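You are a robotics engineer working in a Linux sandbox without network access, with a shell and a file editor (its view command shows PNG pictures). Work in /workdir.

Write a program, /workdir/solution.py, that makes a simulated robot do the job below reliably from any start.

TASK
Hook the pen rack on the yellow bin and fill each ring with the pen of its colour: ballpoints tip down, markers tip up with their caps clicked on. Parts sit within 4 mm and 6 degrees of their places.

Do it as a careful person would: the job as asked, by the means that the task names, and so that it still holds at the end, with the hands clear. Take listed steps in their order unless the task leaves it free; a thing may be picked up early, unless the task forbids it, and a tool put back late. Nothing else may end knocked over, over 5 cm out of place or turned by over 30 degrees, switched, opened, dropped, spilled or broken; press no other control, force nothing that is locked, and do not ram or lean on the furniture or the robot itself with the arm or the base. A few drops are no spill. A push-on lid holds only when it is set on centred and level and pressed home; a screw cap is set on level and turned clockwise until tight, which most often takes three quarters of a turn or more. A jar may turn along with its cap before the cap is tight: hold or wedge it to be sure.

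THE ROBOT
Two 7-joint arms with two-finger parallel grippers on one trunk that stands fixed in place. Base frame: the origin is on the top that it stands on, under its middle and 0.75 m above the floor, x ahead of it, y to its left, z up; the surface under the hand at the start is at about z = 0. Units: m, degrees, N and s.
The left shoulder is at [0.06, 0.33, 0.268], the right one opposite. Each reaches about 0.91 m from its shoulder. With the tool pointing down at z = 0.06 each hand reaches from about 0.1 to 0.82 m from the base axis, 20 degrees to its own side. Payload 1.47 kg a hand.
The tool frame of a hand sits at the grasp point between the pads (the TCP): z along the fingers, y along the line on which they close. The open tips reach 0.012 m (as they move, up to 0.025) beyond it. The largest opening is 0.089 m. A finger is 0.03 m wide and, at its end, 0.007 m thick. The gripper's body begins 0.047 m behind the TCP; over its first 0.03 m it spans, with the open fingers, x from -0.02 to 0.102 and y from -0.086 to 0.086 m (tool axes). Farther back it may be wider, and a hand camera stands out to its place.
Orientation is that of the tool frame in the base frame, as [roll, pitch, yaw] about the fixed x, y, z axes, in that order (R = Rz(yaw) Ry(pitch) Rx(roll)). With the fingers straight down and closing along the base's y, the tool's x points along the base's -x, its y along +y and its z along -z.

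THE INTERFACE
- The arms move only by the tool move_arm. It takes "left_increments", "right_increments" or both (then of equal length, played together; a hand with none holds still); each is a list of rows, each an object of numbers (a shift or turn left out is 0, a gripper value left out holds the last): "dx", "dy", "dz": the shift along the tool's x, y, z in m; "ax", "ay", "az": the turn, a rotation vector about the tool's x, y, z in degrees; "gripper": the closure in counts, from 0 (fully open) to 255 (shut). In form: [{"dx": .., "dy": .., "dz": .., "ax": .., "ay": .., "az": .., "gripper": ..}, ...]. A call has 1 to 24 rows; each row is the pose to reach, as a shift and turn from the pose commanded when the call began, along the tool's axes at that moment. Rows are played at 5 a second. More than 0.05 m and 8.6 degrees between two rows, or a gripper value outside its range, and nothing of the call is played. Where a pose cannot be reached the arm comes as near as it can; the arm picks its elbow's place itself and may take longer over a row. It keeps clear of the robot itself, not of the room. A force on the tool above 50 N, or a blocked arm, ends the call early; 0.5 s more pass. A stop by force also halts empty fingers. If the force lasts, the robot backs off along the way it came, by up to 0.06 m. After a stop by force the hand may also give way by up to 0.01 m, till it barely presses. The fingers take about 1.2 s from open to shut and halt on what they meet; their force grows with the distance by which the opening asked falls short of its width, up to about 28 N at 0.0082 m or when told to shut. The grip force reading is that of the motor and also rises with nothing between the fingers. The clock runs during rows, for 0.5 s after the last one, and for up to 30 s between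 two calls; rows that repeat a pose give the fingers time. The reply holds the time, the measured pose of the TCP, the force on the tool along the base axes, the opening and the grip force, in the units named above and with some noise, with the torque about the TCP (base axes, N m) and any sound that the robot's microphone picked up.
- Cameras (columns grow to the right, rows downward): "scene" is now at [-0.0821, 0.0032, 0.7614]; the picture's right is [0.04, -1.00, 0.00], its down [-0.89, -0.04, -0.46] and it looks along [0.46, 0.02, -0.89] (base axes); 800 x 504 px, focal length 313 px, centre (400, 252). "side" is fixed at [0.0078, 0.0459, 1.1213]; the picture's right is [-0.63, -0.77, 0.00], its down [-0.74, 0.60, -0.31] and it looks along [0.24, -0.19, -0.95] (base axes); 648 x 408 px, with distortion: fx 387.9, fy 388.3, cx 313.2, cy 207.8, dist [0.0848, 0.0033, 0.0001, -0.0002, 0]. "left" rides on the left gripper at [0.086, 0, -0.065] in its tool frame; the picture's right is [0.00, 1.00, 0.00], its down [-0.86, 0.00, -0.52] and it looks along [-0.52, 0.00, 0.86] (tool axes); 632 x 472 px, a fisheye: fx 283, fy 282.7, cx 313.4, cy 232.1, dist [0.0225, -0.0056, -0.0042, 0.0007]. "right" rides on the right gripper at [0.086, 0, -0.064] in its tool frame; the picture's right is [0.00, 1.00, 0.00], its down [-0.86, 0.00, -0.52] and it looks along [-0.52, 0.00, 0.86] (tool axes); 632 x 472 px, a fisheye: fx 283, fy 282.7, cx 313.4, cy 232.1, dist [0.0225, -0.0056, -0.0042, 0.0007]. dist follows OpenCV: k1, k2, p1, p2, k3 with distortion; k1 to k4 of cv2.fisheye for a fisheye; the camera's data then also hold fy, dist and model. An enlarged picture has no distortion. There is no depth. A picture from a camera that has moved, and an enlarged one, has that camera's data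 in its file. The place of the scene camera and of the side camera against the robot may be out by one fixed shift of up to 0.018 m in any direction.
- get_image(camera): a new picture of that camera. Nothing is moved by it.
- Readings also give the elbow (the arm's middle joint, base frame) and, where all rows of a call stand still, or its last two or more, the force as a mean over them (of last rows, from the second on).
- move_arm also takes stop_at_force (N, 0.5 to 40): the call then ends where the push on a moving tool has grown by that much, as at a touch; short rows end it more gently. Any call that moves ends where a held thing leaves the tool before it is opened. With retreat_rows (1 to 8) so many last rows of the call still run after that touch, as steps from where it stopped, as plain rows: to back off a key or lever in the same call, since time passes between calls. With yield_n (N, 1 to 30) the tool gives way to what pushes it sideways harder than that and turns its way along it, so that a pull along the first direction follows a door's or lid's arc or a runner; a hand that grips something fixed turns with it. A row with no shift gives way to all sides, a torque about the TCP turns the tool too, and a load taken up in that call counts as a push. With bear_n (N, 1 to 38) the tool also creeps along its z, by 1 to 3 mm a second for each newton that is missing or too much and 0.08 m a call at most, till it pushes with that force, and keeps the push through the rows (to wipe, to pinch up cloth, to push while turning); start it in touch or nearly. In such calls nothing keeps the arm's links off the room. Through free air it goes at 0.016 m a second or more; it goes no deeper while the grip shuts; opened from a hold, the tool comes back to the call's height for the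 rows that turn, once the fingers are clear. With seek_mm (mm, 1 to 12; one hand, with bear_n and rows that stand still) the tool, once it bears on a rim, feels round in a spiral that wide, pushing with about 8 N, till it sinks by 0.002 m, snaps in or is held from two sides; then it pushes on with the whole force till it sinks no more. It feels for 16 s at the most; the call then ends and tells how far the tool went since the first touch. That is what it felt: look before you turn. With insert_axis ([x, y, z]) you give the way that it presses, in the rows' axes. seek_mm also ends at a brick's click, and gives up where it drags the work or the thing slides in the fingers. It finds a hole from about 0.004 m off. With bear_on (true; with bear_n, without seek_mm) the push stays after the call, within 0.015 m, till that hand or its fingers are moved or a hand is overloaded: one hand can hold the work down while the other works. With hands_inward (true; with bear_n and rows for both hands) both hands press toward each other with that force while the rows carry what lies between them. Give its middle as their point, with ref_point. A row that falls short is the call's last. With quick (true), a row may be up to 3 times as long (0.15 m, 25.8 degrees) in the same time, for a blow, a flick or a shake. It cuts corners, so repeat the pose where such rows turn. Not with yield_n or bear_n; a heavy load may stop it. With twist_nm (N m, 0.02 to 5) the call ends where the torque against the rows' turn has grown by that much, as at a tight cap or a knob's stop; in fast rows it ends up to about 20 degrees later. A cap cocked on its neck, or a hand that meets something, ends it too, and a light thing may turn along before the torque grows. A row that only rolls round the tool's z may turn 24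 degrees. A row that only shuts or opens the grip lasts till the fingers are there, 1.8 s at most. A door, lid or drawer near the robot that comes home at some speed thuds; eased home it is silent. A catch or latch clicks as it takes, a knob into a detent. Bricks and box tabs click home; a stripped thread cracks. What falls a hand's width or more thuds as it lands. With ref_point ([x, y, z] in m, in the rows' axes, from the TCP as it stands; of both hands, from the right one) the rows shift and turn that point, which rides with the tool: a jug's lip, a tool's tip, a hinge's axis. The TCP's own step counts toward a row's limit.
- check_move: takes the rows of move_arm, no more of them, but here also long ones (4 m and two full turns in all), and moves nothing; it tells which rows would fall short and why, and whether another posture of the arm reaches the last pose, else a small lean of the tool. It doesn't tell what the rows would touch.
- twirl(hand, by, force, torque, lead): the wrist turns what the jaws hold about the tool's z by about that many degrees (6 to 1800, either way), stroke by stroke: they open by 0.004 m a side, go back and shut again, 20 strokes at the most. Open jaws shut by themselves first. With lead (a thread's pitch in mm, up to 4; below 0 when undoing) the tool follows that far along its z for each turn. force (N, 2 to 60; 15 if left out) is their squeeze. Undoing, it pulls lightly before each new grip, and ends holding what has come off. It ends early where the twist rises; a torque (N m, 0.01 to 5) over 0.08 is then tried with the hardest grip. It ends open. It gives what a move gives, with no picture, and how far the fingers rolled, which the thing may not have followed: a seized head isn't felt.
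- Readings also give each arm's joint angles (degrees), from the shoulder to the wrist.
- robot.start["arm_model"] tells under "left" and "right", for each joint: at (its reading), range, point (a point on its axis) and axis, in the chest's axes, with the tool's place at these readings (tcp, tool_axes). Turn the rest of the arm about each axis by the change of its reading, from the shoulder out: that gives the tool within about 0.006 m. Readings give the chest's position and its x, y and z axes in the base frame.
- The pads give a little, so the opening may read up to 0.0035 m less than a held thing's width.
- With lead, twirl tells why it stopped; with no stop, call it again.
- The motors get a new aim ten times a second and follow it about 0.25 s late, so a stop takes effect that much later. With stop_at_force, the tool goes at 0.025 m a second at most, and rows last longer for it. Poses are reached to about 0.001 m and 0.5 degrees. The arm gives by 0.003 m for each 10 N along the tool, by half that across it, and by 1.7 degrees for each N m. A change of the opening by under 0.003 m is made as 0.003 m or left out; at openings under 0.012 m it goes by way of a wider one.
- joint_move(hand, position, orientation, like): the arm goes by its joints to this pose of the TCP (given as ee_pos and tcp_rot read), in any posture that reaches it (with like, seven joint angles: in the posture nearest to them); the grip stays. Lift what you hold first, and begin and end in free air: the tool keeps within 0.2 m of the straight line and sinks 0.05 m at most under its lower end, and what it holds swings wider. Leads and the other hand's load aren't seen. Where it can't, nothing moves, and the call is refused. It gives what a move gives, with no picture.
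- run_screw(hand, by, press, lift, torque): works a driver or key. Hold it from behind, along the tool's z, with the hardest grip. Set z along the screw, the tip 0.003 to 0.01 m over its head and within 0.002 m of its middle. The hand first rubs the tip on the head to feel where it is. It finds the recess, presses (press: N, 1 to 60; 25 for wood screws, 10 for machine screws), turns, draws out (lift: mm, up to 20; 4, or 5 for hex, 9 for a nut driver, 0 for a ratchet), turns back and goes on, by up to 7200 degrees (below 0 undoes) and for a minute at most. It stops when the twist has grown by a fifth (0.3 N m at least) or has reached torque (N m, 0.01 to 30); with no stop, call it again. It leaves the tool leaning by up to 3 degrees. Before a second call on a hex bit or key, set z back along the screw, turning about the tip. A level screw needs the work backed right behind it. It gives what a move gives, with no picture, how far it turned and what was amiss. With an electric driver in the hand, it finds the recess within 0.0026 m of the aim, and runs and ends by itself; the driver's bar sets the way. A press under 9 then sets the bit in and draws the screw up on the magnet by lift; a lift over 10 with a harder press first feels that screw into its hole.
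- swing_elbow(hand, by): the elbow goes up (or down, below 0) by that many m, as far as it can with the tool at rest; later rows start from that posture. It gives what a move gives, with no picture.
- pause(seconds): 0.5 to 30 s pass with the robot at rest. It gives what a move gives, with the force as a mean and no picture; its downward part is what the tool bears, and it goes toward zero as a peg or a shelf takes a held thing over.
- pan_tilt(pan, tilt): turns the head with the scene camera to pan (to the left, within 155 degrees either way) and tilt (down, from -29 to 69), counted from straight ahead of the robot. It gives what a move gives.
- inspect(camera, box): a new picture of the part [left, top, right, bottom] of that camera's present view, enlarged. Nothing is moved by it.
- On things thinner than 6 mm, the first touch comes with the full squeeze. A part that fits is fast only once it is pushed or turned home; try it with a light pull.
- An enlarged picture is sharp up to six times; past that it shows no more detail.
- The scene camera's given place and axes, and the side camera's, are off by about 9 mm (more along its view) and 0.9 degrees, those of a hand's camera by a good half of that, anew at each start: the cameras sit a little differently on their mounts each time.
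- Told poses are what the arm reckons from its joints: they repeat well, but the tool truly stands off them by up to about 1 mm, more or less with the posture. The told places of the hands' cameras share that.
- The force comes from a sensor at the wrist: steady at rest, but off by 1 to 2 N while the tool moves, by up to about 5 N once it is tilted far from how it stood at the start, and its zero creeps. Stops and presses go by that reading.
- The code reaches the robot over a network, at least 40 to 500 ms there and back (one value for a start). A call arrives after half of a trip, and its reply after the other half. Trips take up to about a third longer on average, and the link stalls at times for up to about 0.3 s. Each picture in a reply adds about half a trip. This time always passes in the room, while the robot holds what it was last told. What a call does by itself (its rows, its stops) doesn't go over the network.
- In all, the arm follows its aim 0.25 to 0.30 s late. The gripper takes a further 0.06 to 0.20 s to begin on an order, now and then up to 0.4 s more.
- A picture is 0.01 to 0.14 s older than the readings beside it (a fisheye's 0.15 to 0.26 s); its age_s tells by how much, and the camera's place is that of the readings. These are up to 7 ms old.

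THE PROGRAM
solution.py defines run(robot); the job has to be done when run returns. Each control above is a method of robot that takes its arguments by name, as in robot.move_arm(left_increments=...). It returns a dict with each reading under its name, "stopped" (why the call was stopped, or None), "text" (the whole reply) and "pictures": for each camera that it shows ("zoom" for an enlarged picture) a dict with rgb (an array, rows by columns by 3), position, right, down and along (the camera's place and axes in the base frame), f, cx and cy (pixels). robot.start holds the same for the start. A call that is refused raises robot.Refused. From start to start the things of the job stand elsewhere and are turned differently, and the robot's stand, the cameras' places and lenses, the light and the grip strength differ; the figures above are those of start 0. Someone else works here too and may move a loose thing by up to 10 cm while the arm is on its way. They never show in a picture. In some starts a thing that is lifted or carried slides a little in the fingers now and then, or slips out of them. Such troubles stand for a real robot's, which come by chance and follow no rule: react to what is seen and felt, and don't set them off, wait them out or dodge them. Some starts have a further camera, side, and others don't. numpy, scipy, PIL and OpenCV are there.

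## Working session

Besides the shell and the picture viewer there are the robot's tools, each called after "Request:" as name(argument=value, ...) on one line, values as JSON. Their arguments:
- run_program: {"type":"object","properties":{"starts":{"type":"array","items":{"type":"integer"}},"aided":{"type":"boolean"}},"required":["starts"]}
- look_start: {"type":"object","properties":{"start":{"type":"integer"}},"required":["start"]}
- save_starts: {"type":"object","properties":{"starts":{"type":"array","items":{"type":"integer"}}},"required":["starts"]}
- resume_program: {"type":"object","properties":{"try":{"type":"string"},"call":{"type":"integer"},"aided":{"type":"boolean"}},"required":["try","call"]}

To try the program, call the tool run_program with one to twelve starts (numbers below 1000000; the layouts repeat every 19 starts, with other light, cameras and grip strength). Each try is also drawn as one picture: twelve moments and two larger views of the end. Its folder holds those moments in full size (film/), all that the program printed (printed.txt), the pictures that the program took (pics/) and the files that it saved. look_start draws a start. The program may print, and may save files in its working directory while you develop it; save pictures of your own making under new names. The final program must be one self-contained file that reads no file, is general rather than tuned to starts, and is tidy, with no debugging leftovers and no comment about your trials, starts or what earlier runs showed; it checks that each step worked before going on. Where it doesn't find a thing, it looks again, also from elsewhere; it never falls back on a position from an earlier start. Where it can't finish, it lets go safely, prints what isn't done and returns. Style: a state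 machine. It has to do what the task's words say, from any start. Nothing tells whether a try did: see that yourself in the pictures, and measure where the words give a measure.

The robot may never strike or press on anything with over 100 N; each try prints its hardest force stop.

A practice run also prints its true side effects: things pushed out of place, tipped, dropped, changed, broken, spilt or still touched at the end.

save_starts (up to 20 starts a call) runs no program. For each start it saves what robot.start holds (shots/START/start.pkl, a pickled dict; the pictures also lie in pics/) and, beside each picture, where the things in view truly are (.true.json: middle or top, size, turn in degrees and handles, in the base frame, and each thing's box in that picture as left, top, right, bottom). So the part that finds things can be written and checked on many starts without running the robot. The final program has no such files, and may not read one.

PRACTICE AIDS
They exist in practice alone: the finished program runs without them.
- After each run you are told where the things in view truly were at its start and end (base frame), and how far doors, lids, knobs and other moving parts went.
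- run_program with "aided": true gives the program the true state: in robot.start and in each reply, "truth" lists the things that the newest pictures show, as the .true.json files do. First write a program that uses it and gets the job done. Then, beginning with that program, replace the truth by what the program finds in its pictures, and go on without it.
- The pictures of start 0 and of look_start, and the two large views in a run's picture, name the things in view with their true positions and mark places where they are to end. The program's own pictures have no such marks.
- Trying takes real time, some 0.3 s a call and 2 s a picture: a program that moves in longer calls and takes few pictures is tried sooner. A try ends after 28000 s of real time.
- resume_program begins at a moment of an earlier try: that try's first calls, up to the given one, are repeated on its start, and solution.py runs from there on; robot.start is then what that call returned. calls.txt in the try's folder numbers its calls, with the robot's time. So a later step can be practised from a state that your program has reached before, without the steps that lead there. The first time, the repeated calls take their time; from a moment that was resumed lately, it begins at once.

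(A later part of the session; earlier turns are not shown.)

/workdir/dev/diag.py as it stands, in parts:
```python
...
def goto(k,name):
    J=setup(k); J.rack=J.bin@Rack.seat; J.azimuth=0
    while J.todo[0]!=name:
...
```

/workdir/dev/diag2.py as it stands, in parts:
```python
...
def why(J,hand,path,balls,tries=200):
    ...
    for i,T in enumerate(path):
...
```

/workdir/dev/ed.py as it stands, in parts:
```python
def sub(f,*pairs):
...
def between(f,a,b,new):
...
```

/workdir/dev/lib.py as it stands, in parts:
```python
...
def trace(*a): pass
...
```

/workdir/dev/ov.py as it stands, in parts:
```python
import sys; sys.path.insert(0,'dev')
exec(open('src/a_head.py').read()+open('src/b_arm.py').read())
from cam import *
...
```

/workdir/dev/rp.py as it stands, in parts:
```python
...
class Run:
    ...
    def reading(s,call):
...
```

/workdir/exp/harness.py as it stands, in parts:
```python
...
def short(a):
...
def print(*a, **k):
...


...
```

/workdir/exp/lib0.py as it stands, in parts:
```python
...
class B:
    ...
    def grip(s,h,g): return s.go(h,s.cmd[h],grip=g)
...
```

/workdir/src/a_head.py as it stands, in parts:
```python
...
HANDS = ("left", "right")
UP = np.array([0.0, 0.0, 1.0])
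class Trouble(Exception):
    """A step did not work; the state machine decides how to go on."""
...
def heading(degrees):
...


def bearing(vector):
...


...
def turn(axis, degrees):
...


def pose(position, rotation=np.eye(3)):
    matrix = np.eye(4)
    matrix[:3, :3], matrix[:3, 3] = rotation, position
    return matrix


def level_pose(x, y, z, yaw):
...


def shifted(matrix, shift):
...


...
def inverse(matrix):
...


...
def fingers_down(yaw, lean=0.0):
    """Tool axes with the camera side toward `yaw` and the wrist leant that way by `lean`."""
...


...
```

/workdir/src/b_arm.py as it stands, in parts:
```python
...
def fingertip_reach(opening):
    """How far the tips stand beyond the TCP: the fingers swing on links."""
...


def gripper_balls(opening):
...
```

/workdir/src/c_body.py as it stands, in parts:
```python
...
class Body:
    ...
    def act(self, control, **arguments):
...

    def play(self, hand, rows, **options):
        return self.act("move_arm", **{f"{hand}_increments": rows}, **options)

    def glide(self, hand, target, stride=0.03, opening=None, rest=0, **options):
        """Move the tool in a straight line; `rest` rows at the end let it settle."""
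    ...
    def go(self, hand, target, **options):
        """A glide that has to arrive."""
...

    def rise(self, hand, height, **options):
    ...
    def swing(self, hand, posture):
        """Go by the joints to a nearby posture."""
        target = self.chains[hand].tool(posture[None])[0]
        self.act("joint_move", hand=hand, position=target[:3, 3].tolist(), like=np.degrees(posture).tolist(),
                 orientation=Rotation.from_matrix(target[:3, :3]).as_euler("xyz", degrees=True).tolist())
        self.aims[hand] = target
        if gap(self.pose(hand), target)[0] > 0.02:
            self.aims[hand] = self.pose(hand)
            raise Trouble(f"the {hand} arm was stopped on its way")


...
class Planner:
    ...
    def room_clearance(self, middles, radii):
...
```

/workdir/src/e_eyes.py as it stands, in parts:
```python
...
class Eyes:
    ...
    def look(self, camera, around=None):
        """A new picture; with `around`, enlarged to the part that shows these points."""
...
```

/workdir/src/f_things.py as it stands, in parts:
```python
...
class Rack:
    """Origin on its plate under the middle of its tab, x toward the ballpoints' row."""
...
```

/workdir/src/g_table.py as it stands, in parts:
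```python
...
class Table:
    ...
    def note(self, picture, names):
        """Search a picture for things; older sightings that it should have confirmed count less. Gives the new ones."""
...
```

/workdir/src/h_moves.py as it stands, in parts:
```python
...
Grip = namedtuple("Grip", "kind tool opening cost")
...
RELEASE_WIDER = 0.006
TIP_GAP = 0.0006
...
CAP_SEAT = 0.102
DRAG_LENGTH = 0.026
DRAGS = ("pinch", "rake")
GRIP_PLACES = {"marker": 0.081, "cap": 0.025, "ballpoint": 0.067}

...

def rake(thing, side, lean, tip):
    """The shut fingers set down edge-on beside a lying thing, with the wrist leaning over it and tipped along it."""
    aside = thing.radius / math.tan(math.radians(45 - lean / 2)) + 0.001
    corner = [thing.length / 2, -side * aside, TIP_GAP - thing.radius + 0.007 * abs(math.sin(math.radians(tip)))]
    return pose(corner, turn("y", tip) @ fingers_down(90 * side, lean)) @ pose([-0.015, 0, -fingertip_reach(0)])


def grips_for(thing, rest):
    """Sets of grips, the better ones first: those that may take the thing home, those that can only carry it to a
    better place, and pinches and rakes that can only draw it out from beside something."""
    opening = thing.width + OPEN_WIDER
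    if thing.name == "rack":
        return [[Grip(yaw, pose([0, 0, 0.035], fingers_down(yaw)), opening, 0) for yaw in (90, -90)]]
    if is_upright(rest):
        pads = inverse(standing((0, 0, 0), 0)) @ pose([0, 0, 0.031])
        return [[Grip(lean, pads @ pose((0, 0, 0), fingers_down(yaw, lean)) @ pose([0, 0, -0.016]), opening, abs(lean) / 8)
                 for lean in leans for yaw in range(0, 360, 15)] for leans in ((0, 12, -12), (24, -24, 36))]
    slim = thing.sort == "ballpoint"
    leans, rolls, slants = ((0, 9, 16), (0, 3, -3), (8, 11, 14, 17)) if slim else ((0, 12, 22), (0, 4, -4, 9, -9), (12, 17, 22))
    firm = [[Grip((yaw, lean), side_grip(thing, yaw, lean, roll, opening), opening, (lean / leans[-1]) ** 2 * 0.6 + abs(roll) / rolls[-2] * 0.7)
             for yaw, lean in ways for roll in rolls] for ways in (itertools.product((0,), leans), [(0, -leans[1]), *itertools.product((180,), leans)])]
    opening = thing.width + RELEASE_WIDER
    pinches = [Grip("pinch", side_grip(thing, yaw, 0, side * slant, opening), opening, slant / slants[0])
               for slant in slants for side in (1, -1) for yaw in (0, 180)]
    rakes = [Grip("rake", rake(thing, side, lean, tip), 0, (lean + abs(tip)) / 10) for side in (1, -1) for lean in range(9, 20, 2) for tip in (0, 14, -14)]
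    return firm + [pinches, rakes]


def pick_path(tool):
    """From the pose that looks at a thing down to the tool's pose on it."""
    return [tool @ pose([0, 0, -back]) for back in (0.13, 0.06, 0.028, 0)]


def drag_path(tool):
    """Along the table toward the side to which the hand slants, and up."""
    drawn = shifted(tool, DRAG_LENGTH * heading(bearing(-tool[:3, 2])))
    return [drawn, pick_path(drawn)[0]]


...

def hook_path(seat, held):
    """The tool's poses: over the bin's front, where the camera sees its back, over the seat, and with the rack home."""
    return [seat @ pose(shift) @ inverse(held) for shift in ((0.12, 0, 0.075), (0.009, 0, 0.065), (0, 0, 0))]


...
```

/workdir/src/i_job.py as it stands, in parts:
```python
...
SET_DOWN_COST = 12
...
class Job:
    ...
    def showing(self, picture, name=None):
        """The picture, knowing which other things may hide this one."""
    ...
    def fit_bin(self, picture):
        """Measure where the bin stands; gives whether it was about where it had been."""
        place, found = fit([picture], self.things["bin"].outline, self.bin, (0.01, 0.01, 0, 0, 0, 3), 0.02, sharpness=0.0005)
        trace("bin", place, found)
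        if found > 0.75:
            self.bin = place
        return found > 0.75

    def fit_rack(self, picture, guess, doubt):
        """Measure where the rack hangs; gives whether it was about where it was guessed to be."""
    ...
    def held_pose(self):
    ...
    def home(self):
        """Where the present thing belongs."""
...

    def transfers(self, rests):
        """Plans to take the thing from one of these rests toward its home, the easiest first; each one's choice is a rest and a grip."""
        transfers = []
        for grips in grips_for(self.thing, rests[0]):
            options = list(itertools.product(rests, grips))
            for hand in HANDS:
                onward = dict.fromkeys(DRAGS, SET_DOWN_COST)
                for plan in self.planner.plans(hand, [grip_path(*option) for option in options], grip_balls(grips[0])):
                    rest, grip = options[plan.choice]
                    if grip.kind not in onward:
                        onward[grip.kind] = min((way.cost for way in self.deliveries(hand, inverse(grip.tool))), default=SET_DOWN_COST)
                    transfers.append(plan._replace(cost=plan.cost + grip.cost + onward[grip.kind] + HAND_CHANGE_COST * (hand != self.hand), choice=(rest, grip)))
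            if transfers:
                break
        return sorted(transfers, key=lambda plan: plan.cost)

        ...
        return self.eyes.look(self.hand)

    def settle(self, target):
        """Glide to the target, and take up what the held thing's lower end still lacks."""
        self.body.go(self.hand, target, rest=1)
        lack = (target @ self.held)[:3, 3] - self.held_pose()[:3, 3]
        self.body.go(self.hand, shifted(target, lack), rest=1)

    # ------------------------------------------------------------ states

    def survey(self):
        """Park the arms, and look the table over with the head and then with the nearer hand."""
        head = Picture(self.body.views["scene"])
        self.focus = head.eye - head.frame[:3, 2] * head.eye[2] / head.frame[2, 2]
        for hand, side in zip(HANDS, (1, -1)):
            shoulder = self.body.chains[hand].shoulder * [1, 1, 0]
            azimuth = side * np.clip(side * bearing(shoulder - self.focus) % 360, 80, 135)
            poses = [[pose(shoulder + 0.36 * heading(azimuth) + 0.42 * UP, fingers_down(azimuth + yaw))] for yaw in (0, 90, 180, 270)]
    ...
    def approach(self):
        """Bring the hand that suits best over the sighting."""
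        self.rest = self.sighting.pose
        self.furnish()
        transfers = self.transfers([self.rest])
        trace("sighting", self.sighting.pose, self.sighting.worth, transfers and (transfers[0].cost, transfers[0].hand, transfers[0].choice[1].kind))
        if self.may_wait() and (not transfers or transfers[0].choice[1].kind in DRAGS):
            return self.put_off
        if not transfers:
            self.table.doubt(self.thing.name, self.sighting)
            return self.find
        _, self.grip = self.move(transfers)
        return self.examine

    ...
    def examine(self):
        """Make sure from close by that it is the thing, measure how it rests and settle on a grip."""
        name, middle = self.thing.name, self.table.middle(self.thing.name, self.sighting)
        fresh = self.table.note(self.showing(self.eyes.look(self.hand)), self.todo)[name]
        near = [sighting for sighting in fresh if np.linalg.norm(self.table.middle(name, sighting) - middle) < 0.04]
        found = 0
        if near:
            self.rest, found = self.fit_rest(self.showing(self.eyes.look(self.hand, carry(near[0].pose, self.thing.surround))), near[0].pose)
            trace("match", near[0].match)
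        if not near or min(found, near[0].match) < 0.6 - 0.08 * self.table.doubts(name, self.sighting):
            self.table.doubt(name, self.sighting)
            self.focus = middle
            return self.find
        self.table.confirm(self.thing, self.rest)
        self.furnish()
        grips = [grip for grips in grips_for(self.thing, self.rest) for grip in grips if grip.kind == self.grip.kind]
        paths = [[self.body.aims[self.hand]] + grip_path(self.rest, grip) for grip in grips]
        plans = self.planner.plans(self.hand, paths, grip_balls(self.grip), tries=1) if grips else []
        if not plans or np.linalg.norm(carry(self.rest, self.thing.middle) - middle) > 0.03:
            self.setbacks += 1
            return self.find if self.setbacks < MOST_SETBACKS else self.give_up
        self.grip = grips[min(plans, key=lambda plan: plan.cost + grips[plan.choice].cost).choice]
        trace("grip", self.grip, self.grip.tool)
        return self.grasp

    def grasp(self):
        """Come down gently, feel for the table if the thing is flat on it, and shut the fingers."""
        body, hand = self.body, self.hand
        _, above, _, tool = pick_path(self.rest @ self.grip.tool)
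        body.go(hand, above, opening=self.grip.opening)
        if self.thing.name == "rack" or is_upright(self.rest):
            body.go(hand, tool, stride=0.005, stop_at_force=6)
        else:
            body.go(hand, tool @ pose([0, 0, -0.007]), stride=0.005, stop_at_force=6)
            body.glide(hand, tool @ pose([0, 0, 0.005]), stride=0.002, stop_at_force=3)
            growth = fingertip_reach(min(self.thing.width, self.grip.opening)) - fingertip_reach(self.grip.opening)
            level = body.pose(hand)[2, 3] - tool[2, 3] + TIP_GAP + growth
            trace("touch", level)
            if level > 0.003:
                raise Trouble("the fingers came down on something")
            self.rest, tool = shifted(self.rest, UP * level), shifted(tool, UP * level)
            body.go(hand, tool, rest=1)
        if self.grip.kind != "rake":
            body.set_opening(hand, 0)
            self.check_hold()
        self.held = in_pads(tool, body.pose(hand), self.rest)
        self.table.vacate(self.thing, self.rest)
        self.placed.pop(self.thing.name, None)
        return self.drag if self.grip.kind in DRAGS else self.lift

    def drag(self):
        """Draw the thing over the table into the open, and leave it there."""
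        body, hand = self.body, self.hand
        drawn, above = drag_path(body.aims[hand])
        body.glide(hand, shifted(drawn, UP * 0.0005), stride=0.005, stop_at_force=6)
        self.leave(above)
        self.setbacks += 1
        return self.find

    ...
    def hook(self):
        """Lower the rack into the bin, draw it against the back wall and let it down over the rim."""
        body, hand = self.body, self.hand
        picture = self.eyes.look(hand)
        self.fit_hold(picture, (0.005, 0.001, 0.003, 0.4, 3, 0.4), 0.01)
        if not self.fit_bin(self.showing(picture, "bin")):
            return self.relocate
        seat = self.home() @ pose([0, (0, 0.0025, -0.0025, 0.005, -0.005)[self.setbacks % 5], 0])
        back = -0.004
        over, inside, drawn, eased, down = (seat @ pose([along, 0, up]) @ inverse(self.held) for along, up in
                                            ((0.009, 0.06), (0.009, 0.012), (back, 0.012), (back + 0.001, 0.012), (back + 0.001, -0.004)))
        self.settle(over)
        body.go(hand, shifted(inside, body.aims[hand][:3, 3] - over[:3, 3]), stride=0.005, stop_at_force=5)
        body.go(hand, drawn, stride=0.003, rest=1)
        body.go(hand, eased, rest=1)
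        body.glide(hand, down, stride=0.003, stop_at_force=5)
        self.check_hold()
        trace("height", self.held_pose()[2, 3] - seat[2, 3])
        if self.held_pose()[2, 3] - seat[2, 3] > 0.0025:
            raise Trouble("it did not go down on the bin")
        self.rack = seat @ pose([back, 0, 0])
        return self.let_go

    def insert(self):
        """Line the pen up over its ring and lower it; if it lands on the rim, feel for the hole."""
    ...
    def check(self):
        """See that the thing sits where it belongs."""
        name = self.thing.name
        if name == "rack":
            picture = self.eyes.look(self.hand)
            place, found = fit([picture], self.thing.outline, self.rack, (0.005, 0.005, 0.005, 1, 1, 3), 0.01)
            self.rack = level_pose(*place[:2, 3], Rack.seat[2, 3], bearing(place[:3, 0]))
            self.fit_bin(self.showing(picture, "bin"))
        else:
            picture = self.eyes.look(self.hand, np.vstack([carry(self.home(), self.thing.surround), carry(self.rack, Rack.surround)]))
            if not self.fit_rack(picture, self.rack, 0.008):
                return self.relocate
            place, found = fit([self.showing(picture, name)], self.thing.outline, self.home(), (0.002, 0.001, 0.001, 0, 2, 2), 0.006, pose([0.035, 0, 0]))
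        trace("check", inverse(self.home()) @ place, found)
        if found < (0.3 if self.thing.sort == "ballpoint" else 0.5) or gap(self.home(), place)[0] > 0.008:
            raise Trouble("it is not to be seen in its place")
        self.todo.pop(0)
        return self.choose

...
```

```bash
cd /workdir && cat dev/ed.py && cat > /tmp/e.py <<'EOF'
import sys; sys.path.insert(0,'dev')
from ed import *
sub('src/h_moves.py',
('''DRAG_LENGTH = 0.026
DRAGS = ("pinch", "rake")
''','''RAKE_OPENING = 0.02
RAKE_LENGTH = 0.042
'''))
between('src/h_moves.py','def rake(','def grips_for(','''def rake(thing, side, lean):
    """The fingers set down edge-on beyond a lying thing, with the wrist leaning back over it."""
    aside = thing.radius / math.tan(math.radians(45 - lean / 2)) + 0.0015
    corner = pose([thing.length / 2, -side * aside, TIP_GAP - thing.radius], fingers_down(90 * side, lean))
    return corner @ pose([-0.015, 0, -fingertip_reach(RAKE_OPENING)])


''')
sub('src/h_moves.py',
('better place, and pinches and rakes that can only draw it out from beside something.','better place, and rakes that can only draw it out from beside something.'),
('''    slim = thing.sort == "ballpoint"
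    leans, rolls, slants = ((0, 9, 16), (0, 3, -3), (8, 11, 14, 17)) if slim else ((0, 12, 22), (0, 4, -4, 9, -9), (12, 17, 22))
''','''    leans, rolls = ((0, 9, 16), (0, 3, -3)) if thing.sort == "ballpoint" else ((0, 12, 22), (0, 4, -4, 9, -9))
'''))
between('src/h_moves.py','    opening = thing.width + RELEASE_WIDER\n    pinches','def pick_path(','''    return firm + [[Grip("rake", rake(thing, side, lean), RAKE_OPENING, abs(lean - 21) / 10) for side in (1, -1) for lean in (15, 18, 21, 24, 27)]]


''')
between('src/h_moves.py','def drag_path(','def hook_path(','''def rake_path(tool):
    """Along the table toward the side to which the hand leans, and up."""
    drawn = shifted(tool, RAKE_LENGTH * heading(bearing(-tool[:3, 2])))
    return [drawn, pick_path(drawn)[0]]


def grip_path(rest, grip):
    tool = rest @ grip.tool
    return pick_path(tool) + (rake_path(tool) if grip.kind == "rake" else [])


def grip_balls(grip, margin):
    """The hand as it goes in for a grip, with a margin round all but the fingers. A rake may brush what is beside it."""
    balls = gripper_balls(grip.opening)
    balls[:, 3] += np.where(balls[:, 2] < -0.03, margin, -0.003 * (grip.kind == "rake"))
    return balls


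''')
sub('src/c_body.py',
('''    def play(self''','''    def moment(self, hand):
        return np.array(self.reading[f"{hand}_moment"])

    def play(self'''),
('''        self.act("joint_move", hand=hand, position=target[:3, 3].tolist(), like=np.degrees(posture).tolist(),
                 orientation=Rotation.from_matrix(target[:3, :3]).as_euler("xyz", degrees=True).tolist())
''','''        self.act("joint_move", hand=hand, position=target[:3, 3].tolist(), orientation=roll_pitch_yaw(target), like=np.degrees(posture).tolist())
'''))
sub('src/a_head.py',
('''def pose(position''','''def roll_pitch_yaw(matrix):
    yaw = bearing(matrix[:3, 0])
    rest = turn("z", -yaw) @ matrix[:3, :3]
    return [math.degrees(math.atan2(-rest[1, 2], rest[1, 1])), math.degrees(math.atan2(-rest[2, 0], rest[0, 0])), yaw]


def pose(position'''))
sub('src/i_job.py',
('onward = dict.fromkeys(DRAGS, SET_DOWN_COST)','onward = {"rake": SET_DOWN_COST}'),
('grip_balls(grips[0])','grip_balls(grips[0], self.margin())'),
('transfers[0].choice[1].kind in DRAGS','transfers[0].choice[1].kind == "rake"'),
('grip_balls(self.grip), tries=1','grip_balls(self.grip, self.margin() - 0.001), tries=1'),
('return self.drag if self.grip.kind in DRAGS else self.lift','return self.drag if self.grip.kind == "rake" else self.lift'),
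('drawn, above = drag_path(','drawn, above = rake_path('),
('''    def transfers(self''','''    def margin(self):
        """The room that the hand has to leave as it takes a thing: more once something has gone wrong."""
        return 0.003 + 0.001 * min(self.setbacks, 3)

    def transfers(self'''),
('''        fresh = self.table.note(self.showing(self.eyes.look(self.hand)), self.todo)[name]
''','''        picture = self.eyes.look(self.hand)
        if "rack" in self.placed and np.linalg.norm(middle - self.bin[:3, 3]) < 0.2:
            self.fit_rack(picture, self.rack, 0.008) or self.fit_bin(self.showing(picture, "bin"))
        fresh = self.table.note(self.showing(picture), self.todo)[name]
'''),
('''        if found > 0.75:
            self.bin = place
        return found > 0.75
''','''        if found > 0.75:
            self.bin, self.rack = place, place @ Rack.seat
        return found > 0.75
'''),
('''            self.rack = level_pose(*place[:2, 3], Rack.seat[2, 3], bearing(place[:3, 0]))
            self.fit_bin(self.showing(picture, "bin"))
''','''            self.rack = level_pose(*place[:2, 3], Rack.seat[2, 3], bearing(place[:3, 0]))
            self.fit_bin(self.showing(picture, "bin"))
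'''),
('''            growth = fingertip_reach(min(self.thing.width, self.grip.opening)) - fingertip_reach(self.grip.opening)
''','''            growth = 0 if self.grip.kind == "rake" else fingertip_reach(self.thing.width) - fingertip_reach(self.grip.opening)
'''))
between('src/i_job.py','        seat = self.home() @ pose([0, (0, 0.0025','        body.go(hand, drawn, stride=0.003','''        seat = self.feel_in(self.home())
        back = -0.004
        drawn, eased, down = (seat @ pose([along, 0, up]) @ inverse(self.held) for along, up in ((back, 0.012), (back + 0.001, 0.012), (back + 0.001, -0.004)))
''')
sub('src/i_job.py',
('''    # ------------------------------------------------------------ states
''','''    def feel_in(self, seat):
        """Lower the rack between the bin's sides; where it lands on one, the torque tells which. Gives the seat as felt."""
        body, hand = self.body, self.hand
        self.settle(seat @ pose([0.009, 0, 0.06]) @ inverse(self.held))
        idle = body.moment(hand)
        for step in (0.002, 0.0016, 0.0013, 0.001, 0.001, 0.001):
            if not body.glide(hand, shifted(body.aims[hand], UP * (seat[2, 3] + 0.012 - self.held_pose()[2, 3])), stride=0.005, stop_at_force=5)["stopped"]:
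                return seat
            body.rise(hand, -0.002, rest=2)
            aside = -np.sign((body.moment(hand) - idle) @ seat[:3, 0]) * step * seat[:3, 1]
            trace("landed", self.held_pose()[2, 3] - seat[2, 3], body.moment(hand) - idle, aside)
            body.rise(hand, 0.006)
            body.go(hand, shifted(body.aims[hand], aside), rest=1)
            seat = shifted(seat, aside)
        raise Trouble("it did not go into the bin")

    # ------------------------------------------------------------ states
'''))
EOF
python3 /tmp/e.py && grep -n "DRAGS\|pinch\|grip_balls" src/*.py dev/feas.py dev/diag*.py; python3 - <<'EOF'
import sys; sys.path.insert(0,'dev')
from lib import *
for a in ([10,20,30],[170,-80,-100],[0,90,40],[30,-90,10],[180,0,180]):
    M=pose((0,0,0),turn('xyz',a)); r=roll_pitch_yaw(M); print(a,np.round(r,1),np.abs(turn('xyz',r)-M[:3,:3]).max())
EOF
cat dev/feas.py
```

```text
def sub(f,*pairs):
    s=open(f).read()
    for a,b in pairs:
        assert s.count(a)==1,(f,s.count(a),a)
        s=s.replace(a,b)
    open(f,'w').write(s)
def between(f,a,b,new):
    s=open(f).read(); assert s.count(a)==1,(a,s.count(a)); i=s.index(a); j=s.index(b,i+1); open(f,'w').write(s[:i]+new+s[j:])
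src/h_moves.py:68:def grip_balls(grip, margin):
src/i_job.py:170:                for plan in self.planner.plans(hand, [grip_path(*option) for option in options], grip_balls(grips[0], self.margin())):
src/i_job.py:338:        plans = self.planner.plans(self.hand, paths, grip_balls(self.grip, self.margin() - 0.001), tries=1) if grips else []
dev/feas.py:28:                out.append(f"{tag}:{J.hand[0]}{str(J.grip.kind).replace(' ','')}"+(f"{np.degrees(np.arccos(-J.grip.tool[2,2])):.0f}" if J.grip.kind in DRAGS else ''))
dev/feas.py:29:                st=J.drag if J.grip.kind in DRAGS else J.lift
[10, 20, 30] [10. 20. 30.] 5.551115123125783e-17
[170, -80, -100] [ 170.  -80. -100.] 1.1102230246251565e-16
[0, 90, 40] [16.3 90.  56.3] 5.551115123125783e-17
[30, -90, 10] [ 40. -90.   0.] 5.551115123125783e-17
[180, 0, 180] [180.  -0. 180.] 0.0
import sys; sys.path.insert(0,'dev')
from rp import *
def truepose(TH,n,k):
    x,y,a=TRUTH[k%19][n]; return level_pose(x,y,0,a)@TH[n].patterns[0].rest
def setup(k):
    s=pickle.load(open(f'shots/{k}/start.pkl','rb')); J=Job(Fake(s)); b=J.body; TH=J.things
    def swing(hand,posture):
        T=b.chains[hand].tool(posture[None])[0]; b.reading=dict(b.reading); b.reading[hand+'_joint angles']=np.degrees(posture); b.reading[hand+'_ee_pos']=T[:3,3]; b.reading[hand+'_tcp_rot']=Rotation.from_matrix(T[:3,:3]).as_euler('xyz',degrees=True); b.aims[hand]=T; J.swings+=1
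    b.swing=swing; J.swings=0
    J.eyes.look=lambda *a,**k:None; J.eyes.calibrate=lambda *a:True; J.table.note=lambda *a:None
    J.survey()
    J.bin=truepose(TH,'bin',k); J.planner.seen_around=J.bin[:3,3]
    J.planner.avoid(carry(J.bin,pickle.load(open('dev/tall.pkl','rb'))))
    for n in J.todo: J.table.sightings[n]=[Sighting(1,1,0.001,truepose(TH,n,k))]
    return J
def jump(J,T):
    b=J.body; q,ok=b.chains[J.hand].solve(T,b.posture(J.hand)[None]); b.swing(J.hand,q[0]); J.swings-=1
if __name__=='__main__':
  for k in map(int,sys.argv[1:]):
    J=setup(k); b=J.body; out=[]; t=time.time(); J.rack=J.bin@Rack.seat
    b.go=lambda h,T,**k: jump(J,T); b.glide=b.go; b.rise=lambda *a,**k:None; b.set_opening=lambda *a:None; J.check_hold=lambda:None
    st=J.choose
    while st.__name__ not in('finish','report'):
        n=st.__name__; tag=J.thing and J.thing.name[:3]+'C'*(J.thing.sort=='cap')
        try:
            if n=='examine':
                J.held=inverse(J.grip.tool); b.reading[J.hand+'_gripper_width']=J.thing.width; J.table.vacate(J.thing,J.rest); jump(J,J.rest@J.grip.tool)
                out.append(f"{tag}:{J.hand[0]}{str(J.grip.kind).replace(' ','')}"+(f"{np.degrees(np.arccos(-J.grip.tool[2,2])):.0f}" if J.grip.kind in DRAGS else ''))
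                st=J.drag if J.grip.kind in DRAGS else J.lift
            elif n in('hook','insert','press'):
                if n!='hook': out[-1]+=f'@{wrap(J.azimuth-bearing(J.rack[:3,0])):.0f}'
                P=J.path_home(J.azimuth,J.held)
                for T in P+way_out(P[-1]): jump(J,T)
                J.held=None; J.placed[J.thing.name]=inverse(J.rack)@J.home(); J.todo.pop(0); st=J.choose
            elif n=='find' and (not J.table.best(J.thing.name,SURE) or J.setbacks>4): out.append(tag+':NONE'); st=J.give_up
            else:
                if n in('put_off','set_down'): out.append(tag+':'+n.upper())
                st=st()
        except Trouble as e: out.append(f'{tag}[{e}]'); J.held=None; st=J.give_up
    print(k,' '.join(out),J.swings,round(time.time()-t),flush=True)
```

```bash
cd /workdir && cat > /tmp/e.py <<'EOF'
import sys; sys.path.insert(0,'dev')
from ed import *
sub('src/i_job.py',
('''            self.rack = level_pose(*place[:2, 3], Rack.seat[2, 3], bearing(place[:3, 0]))
            self.fit_bin(self.showing(picture, "bin"))
''','''            self.fit_bin(self.showing(picture, "bin"))
            self.rack = level_pose(*place[:2, 3], Rack.seat[2, 3], bearing(place[:3, 0]))
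'''))
s=open('dev/feas.py').read().replace("J.grip.kind in DRAGS","J.grip.kind=='rake'"); open('dev/feas.py','w').write(s)
EOF
python3 /tmp/e.py; export OMP_NUM_THREADS=1; (python3 -W ignore dev/feas.py 8 11 7 0 9 10 1 3 14 > /tmp/f1.txt 2>&1 &) ; python3 -W ignore dev/feas.py 4 5 6 12 13 15 16 17 18 > /tmp/f2.txt 2>&1; sleep 20; cat /tmp/f1.txt /tmp/f2.txt
```

```text
8 rac:l90 bla:l(0,0)@165 tea:l(0,0)@-165 ora:r(180,22) ora:SET_DOWN ora:r(0,12)@30 pur:r(0,22)@0 oraC:l0@-60 purC:l0@-45 red:l(0,9)@15 whi:l(0,9)@15 blu:l(0,9)@0 cle:NONE 50 24
11 rac:l-90 bla:l(0,0)@135 tea:r(0,22)@0 ora:PUT_OFF pur:r(0,22)@0 ora:r(0,22)@0 oraC:r0@-60 purC:r0@-150 red:r(0,0)@15 whi:r(0,9)@15 blu:r(0,9)@0 cle:lrake21 cle:l(0,16) cle:SET_DOWN cle:l(0,16) cle:SET_DOWN cle:l(0,16) cle:SET_DOWN cle:l(0,16) cle:SET_DOWN cle:NONE 53 46
7 rac:r90 bla:l(0,12)@165 tea:r(0,12)@0 ora:r(0,22)@15 pur:r(0,22)@0 oraC:r0@-60 purC:r0@-30 red:r(0,0)@15 whi:r(0,9)@15 blu:r(0,16)@15 cle:lrake21 cle:r(0,9)@-15 57 24
0 rac:l-90 bla:l(0,0)@135 tea:l(0,22)@-180 ora:r(0,22)@0 pur:r(0,22)@0 oraC:r0@-30 purC:r0@-60 red:l(0,9)@-75 whi:r(0,9)@15 blu:r(0,9)@0 cle:lrake21 cle:l(0,0) cle:SET_DOWN cle:r(0,9)@-15 70 42
9 rac:l90 bla:l(0,12)@165 tea:l(0,-12) tea:SET_DOWN tea:l(0,0)@165 ora:l(0,12)@150 pur:l(0,12)@-180 oraC:l0@-120 purC:l0@-60 red:r(0,0)@15 whi:r(0,9)@15 blu:l(0,0) blu:SET_DOWN blu:r(0,9)@0 cle:rrake21 cle:r(0,16)@-15 69 32
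10 rac:l-90 bla:l(0,0)@150 tea:r(0,12)@15 ora:r(0,0) ora:SET_DOWN ora:l(0,12)@150 pur:r(0,22)@0 oraC:r0@-45 purC:r0@-30 red:r(0,0)@15 whi:r(0,0)@15 blu:r(0,9)@0 cle:lrake18 cle:l(0,0) cle:SET_DOWN cle:r(0,16)@0 69 36
1 rac:l-90 bla:l(0,12)@165 tea:r(0,22)@-15 ora:l(0,12)@150 pur:l(0,22)@-165 oraC:r0@0 purC:r0@90 red:r(0,0)@15 whi:r(0,0)@15 blu:r(0,16)@15 cle:lrake21 cle:l(0,16) cle:SET_DOWN cle:l(0,9) cle:SET_DOWN cle:l(0,9) cle:SET_DOWN cle:l(0,9) cle:SET_DOWN cle:NONE 65 45
4 rac:l-90 bla:l(0,12)@165 tea:l(0,0)@-180 ora:l(0,0)@150 pur:l(0,12)@-180 oraC:r0@0 purC:r-12@-60 red:r(0,0)@15 whi:r(0,9)@15 blu:r(0,16)@15 cle:lrake21 cle:l(0,0) cle:SET_DOWN cle:r(0,9)@-15 56 34
5 rac:l90 bla:l(0,0)@165 tea:l(0,0)@-150 ora:l(0,22)@0 pur:l(0,22)@-180 oraC:l0@-60 purC:l0@-60 red:l(0,0)@15 whi:l(0,9)@0 blu:l(0,0)@0 cle:NONE 41 25
6 rac:l-90 bla:l(0,0)@135 tea:l(0,22)@-180 ora:l(0,0)@165 pur:l(0,22)@-180 oraC:r0@-30 purC:r0@-60 red:r(0,0)@15 whi:r(0,9)@0 blu:l(0,9) blu:SET_DOWN blu:r(0,9)@0 cle:lrake21 cle:l(0,0) cle:SET_DOWN cle:r(0,0)@-15 68 33
12 rac:r90 bla:l(0,0)@150 tea:l(0,12)@-165 ora:r(0,0)@-180 pur:r(0,22)@0 oraC:r0@-75 purC:r0@-90 red:r(0,9)@15 whi:r(0,16)@0 blu:r(0,9)@0 cle:rrake18 cle:r(0,9)@-15 57 23
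13 rac:l-90 bla:l(0,0)@135 tea:l(0,22)@-180 ora:l(0,12)@150 pur:l(0,12)@-180 oraC:r0@-15 purC:r0@-45 red:l(0,9)@-120 whi:r(0,9)@0 blu:r(0,16)@0 cle:lrake15 cle:l(0,9) cle:SET_DOWN cle:r(0,16)@0 68 31
15 rac:r90 bla:l(0,0)@150 tea:l(0,12)@-180 ora:l(0,12)@165 pur:r(0,12) pur:SET_DOWN pur:r(0,22)@0 oraC:r0@-15 purC:r0@-75 red:r(0,0)@15 whi:r(0,0)@15 blu:r(0,9)@0 cle:lrake21 cle:r(0,9)@0 73 37
16 rac:r90 bla:l(0,0)@135 tea:l(0,22)@165 ora:r(0,22)@15 pur:r(0,22)@-15 oraC:r0@-150 purC:r0@90 red:r(0,0)@15 whi:r(0,16)@0 blu:r(0,9)@0 cle:rrake15 cle:r(0,9)@-15 55 20
17 rac:r-90 bla:r(0,12)@-180 tea:l(180,22) tea:SET_DOWN tea:l(0,12)@-165 ora:r(0,0)@165 pur:r(0,12)@-180 oraC:r0@-105 purC:r0@-120 red:r(0,9)@-75 whi:r(0,16)@-30 blu:r(0,16)@-30 cle:rrake21 cle:r(0,9)@-30 51 18
18 rac:r-90 bla:l(0,0)@135 tea:r(0,12)@0 ora:r(0,0) ora:SET_DOWN ora:l(0,0)@150 pur:l(0,12)@-180 oraC:l0@-135 purC:r0@-15 red:r(0,0)@15 whi:r(0,9)@15 blu:r(0,16)@15 cle:rrake21 cle:r(0,9)@-15 68 30
```

```bash
cd /workdir && cat /tmp/f1.txt | tail -2; cat dev/diag2.py; cat dev/diag.py
```

```text
10 rac:l-90 bla:l(0,0)@150 tea:r(0,12)@15 ora:r(0,0) ora:SET_DOWN ora:l(0,12)@150 pur:r(0,22)@0 oraC:r0@-45 purC:r0@-30 red:r(0,0)@15 whi:r(0,0)@15 blu:r(0,9)@0 cle:lrake18 cle:l(0,0) cle:SET_DOWN cle:r(0,16)@0 69 36
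1 rac:l-90 bla:l(0,12)@165 tea:r(0,22)@-15 ora:l(0,12)@150 pur:l(0,22)@-165 oraC:r0@0 purC:r0@90 red:r(0,0)@15 whi:r(0,0)@15 blu:r(0,16)@15 cle:lrake21 cle:l(0,16) cle:SET_DOWN cle:l(0,9) cle:SET_DOWN cle:l(0,9) cle:SET_DOWN cle:l(0,9) cle:SET_DOWN cle:NONE 65 45
import sys; sys.path.insert(0,'dev')
from diag import *
def why(J,hand,path,balls,tries=200):
    P=J.planner; ch=J.body.chains[hand]; q=P.seeds(hand,tries); out=[]
    for i,T in enumerate(path):
        b=q; q,g=ch.solve(T,q); n1=g.sum(); g&=(i==0)|(np.abs(q-b).max(1)<0.9); q=q[g]
        if not len(q): out.append(f'ik{n1}/0'); break
        t,a,o=P.clearance(hand,q,balls,planning=True); k=(a>0.015)&(o>0.008); out.append(f'ik{n1}/{len(q)} arm{a.max()*1000:.0f} own{o.max()*1000:.0f} ok{k.sum()}'); q=q[k]
        if not len(q): break
    return ' | '.join(out)
if __name__=='__main__':
  for a in sys.argv[1:]:
    k,name=a.split(':'); k=int(k); J=goto(k,name); print('==',k,name,short(J.rest))
    for G in grips_for(J.thing,J.rest):
        P=[grip_path(J.rest,g) for g in G]; room=J.planner.room_for(P,gripper_balls(G[0].opening))
        for i in np.flatnonzero(room>0)[:6]:
            for h in HANDS: print(G[i].kind,round(room[i]*1000),np.round(P[i][3][:3,2],2),np.round(P[i][3][:3,0],1),h,why(J,h,P[i],gripper_balls(G[0].opening)))
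import sys; sys.path.insert(0,'dev')
from feas import *
def goto(k,name):
    J=setup(k); J.rack=J.bin@Rack.seat; J.azimuth=0
    while J.todo[0]!=name:
        J.thing=J.things[J.todo[0]]; J.placed[J.todo[0]]=inverse(J.rack)@J.home(); J.todo.pop(0)
    J.choose(); J.find(); J.rest=J.sighting.pose; J.furnish(); return J
if __name__=='__main__':
  for a in sys.argv[1:]:
    k,name=a.split(':'); k=int(k); J=goto(k,name); print('==',k,name,short(J.rest),J.body.chains['left'].shoulder,J.body.chains['right'].shoulder)
    for G in grips_for(J.thing,J.rest):
        P=[grip_path(J.rest,g) for g in G]; room=J.planner.room_for(P,gripper_balls(G[0].opening))
        print('  room',np.round(np.sort(room)[::-1][:6]*1000,1),[ (h,[(G[p.choice].kind,round(np.degrees(np.arccos(-(J.rest@G[p.choice].tool)[2,2]))),float(round(p.cost,1))) for p in J.planner.plans(h,P,gripper_balls(G[0].opening))][:3]) for h in HANDS])
    seen=set()
    for g in grips_for(J.thing,J.rest)[0]:
        if g.kind in seen: continue
        seen.add(g.kind); held=inverse(g.tool); az=bearing(J.rack[:3,0])+np.arange(0,360,15)
        paths=np.array([p+way_out(p[-1]) for p in (J.path_home(a,held) for a in az)])
        r1=J.planner.room_for(paths[:,:-4],carry_balls(held,J.thing.balls)); r2=J.planner.room_for(paths,gripper_balls(J.thing.width+RELEASE_WIDER))
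        print('  ',g.kind,'roomy',[int(wrap(a*15)) for a in range(24) if min(r1[a],r2[a])>0],[(h,sorted({int(wrap(p.choice-az[0])) for p in J.deliveries(h,held)})) for h in HANDS])
```

```bash
cd /workdir && sleep 30; cat /tmp/f1.txt | tail -2; export OMP_NUM_THREADS=1; cat > /tmp/a.py <<'EOF'
import sys; sys.path.insert(0,'dev')
from diag2 import *
for k in (8,5,11,1):
    J=goto(k,'clear'); print('==',k,short(J.rest),short(inverse(J.bin)@J.rest))
    G=grips_for(J.thing,J.rest)[-1]; P=[grip_path(J.rest,g) for g in G]; B=grip_balls(G[0],0.003)
    for g,p in zip(G,P):
        p=np.array(p); mid=np.einsum("mab,sb->msa",p[:,:3,:3],B[:,:3])+p[:,None,:3,3]; c=J.planner.room_clearance(mid,B[:,3]); i=np.unravel_index(c.argmin(),c.shape)
        if c.min()>-0.01: print(round(np.degrees(np.arccos(-p[3][2,2]))),round(c.min()*1000,1),i[0],B[i[1]],[why(J,h,p,B) for h in HANDS] if c.min()>0 else '')
EOF
python3 -W ignore /tmp/a.py; python3 -W ignore dev/diag.py 11:clear 1:clear
```

```text
1 rac:l-90 bla:l(0,12)@165 tea:r(0,22)@-15 ora:l(0,12)@150 pur:l(0,22)@-165 oraC:r0@0 purC:r0@90 red:r(0,0)@15 whi:r(0,0)@15 blu:r(0,16)@15 cle:lrake21 cle:l(0,16) cle:SET_DOWN cle:l(0,9) cle:SET_DOWN cle:l(0,9) cle:SET_DOWN cle:l(0,9) cle:SET_DOWN cle:NONE 65 45
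3 rac:r90 bla:r(0,12)@-120 tea:r(0,12)@0 ora:r(0,22)@0 pur:r(0,22)@0 oraC:r0@-45 purC:r0@-15 red:r(0,9)@15 whi:r(0,9)@0 blu:r(0,16)@15 cle:lrake21 cle:l(0,9) cle:SET_DOWN cle:l(0,0) cle:SET_DOWN cle:l(0,16) cle:SET_DOWN cle:l(0,9) cle:SET_DOWN cle:NONE 50 48
== 8 <[261.3 401.8   5.2] rv[  0.   0. -85.] yaw-85.0> <[ -89.8 -118.1    5.2] rv[0. 0. 4.] yaw4.0>
15 -1.5 3 [-0.043 -0.008 -0.095  0.019] 
18 -0.1 3 [-0.043 -0.008 -0.095  0.019] 
21 2.6 3 [-0.043 -0.008 -0.095  0.019] ['ik21/21 arm152 own-15 ok0', 'ik96/96 arm152 own-84 ok0']
24 4.8 3 [-0.011  -0.0135  0.021   0.001 ] ['ik14/14 arm162 own-26 ok0', 'ik96/96 arm162 own-78 ok0']
27 5.1 3 [-0.011  -0.0135  0.021   0.001 ] ['ik13/13 arm172 own-37 ok0', 'ik82/82 arm172 own-70 ok0']
== 5 <[260.9 373.5   5.2] rv[ -0.  -0. -97.] yaw-97.0> <[ -61.6 -119.     5.2] rv[ 0.  0. -8.] yaw-8.0>
15 4.5 3 [-0.043  0.008 -0.095  0.019] ['ik25/25 arm144 own-10 ok0', 'ik97/97 arm144 own-60 ok0']
18 8.7 3 [-0.043  0.008 -0.095  0.019] ['ik21/21 arm154 own-18 ok0', 'ik97/97 arm154 own-75 ok0']
21 13.5 3 [-0.043  0.008 -0.095  0.019] ['ik23/23 arm164 own-28 ok0', 'ik88/88 arm164 own-78 ok0']
24 18.6 3 [-0.043  0.008 -0.095  0.019] ['ik11/11 arm174 own-40 ok0', 'ik88/88 arm174 own-64 ok0']
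27 19.8 3 [-0.011   0.0135  0.021   0.001 ] ['ik0/0', 'ik96/96 arm185 own-67 ok0']
== 11 <[259.3 -15.2   5.2] rv[  0.   0. -85.] yaw-85.0> <[ -72.9 -120.4    5.2] rv[0. 0. 4.] yaw4.0>
15 -1.5 3 [-0.043  0.008 -0.095  0.019] 
18 0.7 3 [-0.043  0.008 -0.095  0.019] ['ik127/127 arm145 own78 ok89 | ik83/83 arm91 own89 ok79 | ik79/79 arm71 own86 ok78 | ik78/78 arm59 own90 ok78 | ik78/78 arm100 own65 ok76 | ik75/75 arm179 own67 ok66', 'ik103/103 arm145 own117 ok98 | ik96/96 arm91 own89 ok82 | ik82/82 arm71 own87 ok72 | ik72/72 arm58 own90 ok68 | ik68/68 arm100 own65 ok65 | ik65/61 arm179 own104 ok61']
21 4.3 3 [-0.043  0.008 -0.095  0.019] ['ik124/124 arm155 own71 ok91 | ik83/83 arm101 own83 ok79 | ik79/79 arm82 own82 ok77 | ik77/77 arm69 own88 ok77 | ik77/77 arm103 own63 ok75 | ik73/73 arm190 own65 ok65', 'ik112/112 arm155 own108 ok102 | ik100/100 arm101 own83 ok77 | ik76/76 arm82 own82 ok71 | ik71/71 arm69 own88 ok69 | ik69/69 arm103 own63 ok67 | ik67/58 arm190 own86 ok58']
24 7.1 3 [-0.011  -0.0135  0.021   0.001 ] ['ik124/124 arm165 own67 ok74 | ik67/67 arm112 own77 ok66 | ik66/66 arm92 own79 ok66 | ik66/66 arm79 own86 ok66 | ik66/66 arm99 own62 ok65 | ik63/63 arm202 own66 ok61', 'ik101/101 arm165 own100 ok94 | ik94/94 arm112 own77 ok74 | ik73/73 arm92 own79 ok69 | ik69/69 arm79 own86 ok69 | ik69/69 arm99 own62 ok65 | ik63/44 arm202 own81 ok44']
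27 7.4 3 [-0.011  -0.0135  0.021   0.001 ] ['ik133/133 arm176 own65 ok86 | ik77/77 arm123 own72 ok76 | ik76/76 arm103 own76 ok76 | ik76/76 arm89 own85 ok76 | ik76/76 arm95 own62 ok76 | ik75/75 arm211 own64 ok75', 'ik103/103 arm176 own77 ok79 | ik79/79 arm123 own67 ok58 | ik58/58 arm103 own74 ok53 | ik53/53 arm89 own85 ok53 | ik53/53 arm95 own62 ok50 | ik50/37 arm211 own67 ok36']
== 1 <[251.1 -10.    5.2] rv[ -0.  -0. -91.] yaw-91.0> <[ -78.2 -128.5    5.2] rv[ 0.  0. -2.] yaw-2.0>
15 3.7 3 [-0.043  0.008 -0.095  0.019] ['ik119/119 arm145 own111 ok100 | ik99/99 arm92 own75 ok96 | ik96/96 arm73 own69 ok94 | ik94/94 arm62 own71 ok93 | ik93/93 arm103 own42 ok91 | ik89/79 arm178 own86 ok79', 'ik105/105 arm145 own111 ok99 | ik98/98 arm92 own75 ok89 | ik89/89 arm73 own70 ok82 | ik80/80 arm61 own71 ok70 | ik70/70 arm103 own42 ok67 | ik66/66 arm178 own86 ok66']
18 9.0 3 [-0.043  0.008 -0.095  0.019] ['ik118/118 arm156 own101 ok102 | ik92/92 arm103 own68 ok90 | ik90/90 arm84 own64 ok89 | ik89/89 arm72 own68 ok89 | ik89/89 arm106 own40 ok89 | ik89/78 arm190 own77 ok76', 'ik116/116 arm156 own101 ok106 | ik106/106 arm103 own68 ok90 | ik90/90 arm84 own64 ok84 | ik81/81 arm72 own68 ok79 | ik79/79 arm106 own40 ok74 | ik74/66 arm190 own77 ok66']
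21 14.6 3 [-0.043  0.008 -0.095  0.019] ['ik119/119 arm166 own92 ok103 | ik96/96 arm114 own61 ok96 | ik96/96 arm95 own59 ok95 | ik95/95 arm82 own66 ok95 | ik95/95 arm103 own38 ok95 | ik95/84 arm202 own67 ok81', 'ik108/108 arm166 own92 ok103 | ik102/102 arm114 own61 ok89 | ik89/89 arm95 own60 ok78 | ik78/78 arm82 own66 ok74 | ik74/74 arm103 own38 ok71 | ik68/66 arm202 own68 ok66']
24 20.3 3 [-0.043  0.008 -0.095  0.019] ['ik132/132 arm177 own82 ok110 | ik102/102 arm125 own54 ok102 | ik102/102 arm106 own55 ok102 | ik102/102 arm93 own64 ok102 | ik102/102 arm99 own37 ok101 | ik101/99 arm214 own59 ok95', 'ik102/102 arm177 own82 ok88 | ik88/88 arm125 own54 ok67 | ik67/67 arm106 own55 ok63 | ik63/63 arm93 own64 ok61 | ik61/61 arm99 own37 ok57 | ik57/49 arm214 own59 ok48']
27 23.2 3 [-0.011   0.0135  0.021   0.001 ] ['ik127/127 arm188 own73 ok101 | ik87/87 arm136 own48 ok86 | ik86/86 arm116 own52 ok84 | ik84/84 arm95 own63 ok84 | ik84/84 arm95 own37 ok84 | ik84/81 arm211 own51 ok75', 'ik127/127 arm188 own73 ok109 | ik109/109 arm136 own48 ok88 | ik88/88 arm116 own52 ok82 | ik82/82 arm95 own63 ok82 | ik82/82 arm95 own37 ok80 | ik80/75 arm211 own51 ok51']
== 11 clear <[259.3 -15.2   5.2] rv[  0.   0. -85.] yaw-85.0> [0.0599 0.33   0.268 ] [ 0.0599 -0.33    0.268 ]
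  room [-14.  -14.5 -15.7 -18.4 -19.2 -19.2] [('left', []), ('right', [])]
  room [-15.7 -19.  -22.2 -23.  -23.  -23.6] [('left', []), ('right', [])]
  room [  4.4   4.1   3.8   3.6   1.5 -35.6] [('left', [('rake', 24, 0.5), ('rake', 21, 0.5), ('rake', 18, 0.5)]), ('right', [('rake', 18, 1.0), ('rake', 24, 1.3), ('rake', 21, 1.5)])]
   (0, 0) roomy [120, -30, -15] [('left', []), ('right', [-15])]
   (0, 9) roomy [120, -30, -15] [('left', []), ('right', [-15])]
   (0, 16) roomy [0, 15, 120, -30, -15] [('left', []), ('right', [-30, -15, 0, 15])]
== 1 clear <[251.1 -10.    5.2] rv[ -0.  -0. -91.] yaw-91.0> [0.0599 0.3301 0.2681] [ 0.0599 -0.3299  0.2681]
  room [ -6.1  -6.4 -10.5 -11.  -11.4 -13.9] [('left', []), ('right', [])]
  room [-10.5 -10.8 -10.8 -11.1 -13.9 -14.4] [('left', []), ('right', [])]
  room [ 20.2  19.9  17.6  12.    6.7 -29.8] [('left', [('rake', 21, 0.4), ('rake', 18, 0.4), ('rake', 15, 0.5)]), ('right', [('rake', 24, 0.9), ('rake', 18, 1.0), ('rake', 21, 1.1)])]
   (0, 0) roomy [120, -30, -15] [('left', []), ('right', [-15])]
   (0, 9) roomy [120, -30, -15] [('left', []), ('right', [-15])]
   (0, 16) roomy [0, 15, 120, -30, -15] [('left', []), ('right', [-30, -15, 0, 15])]
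```

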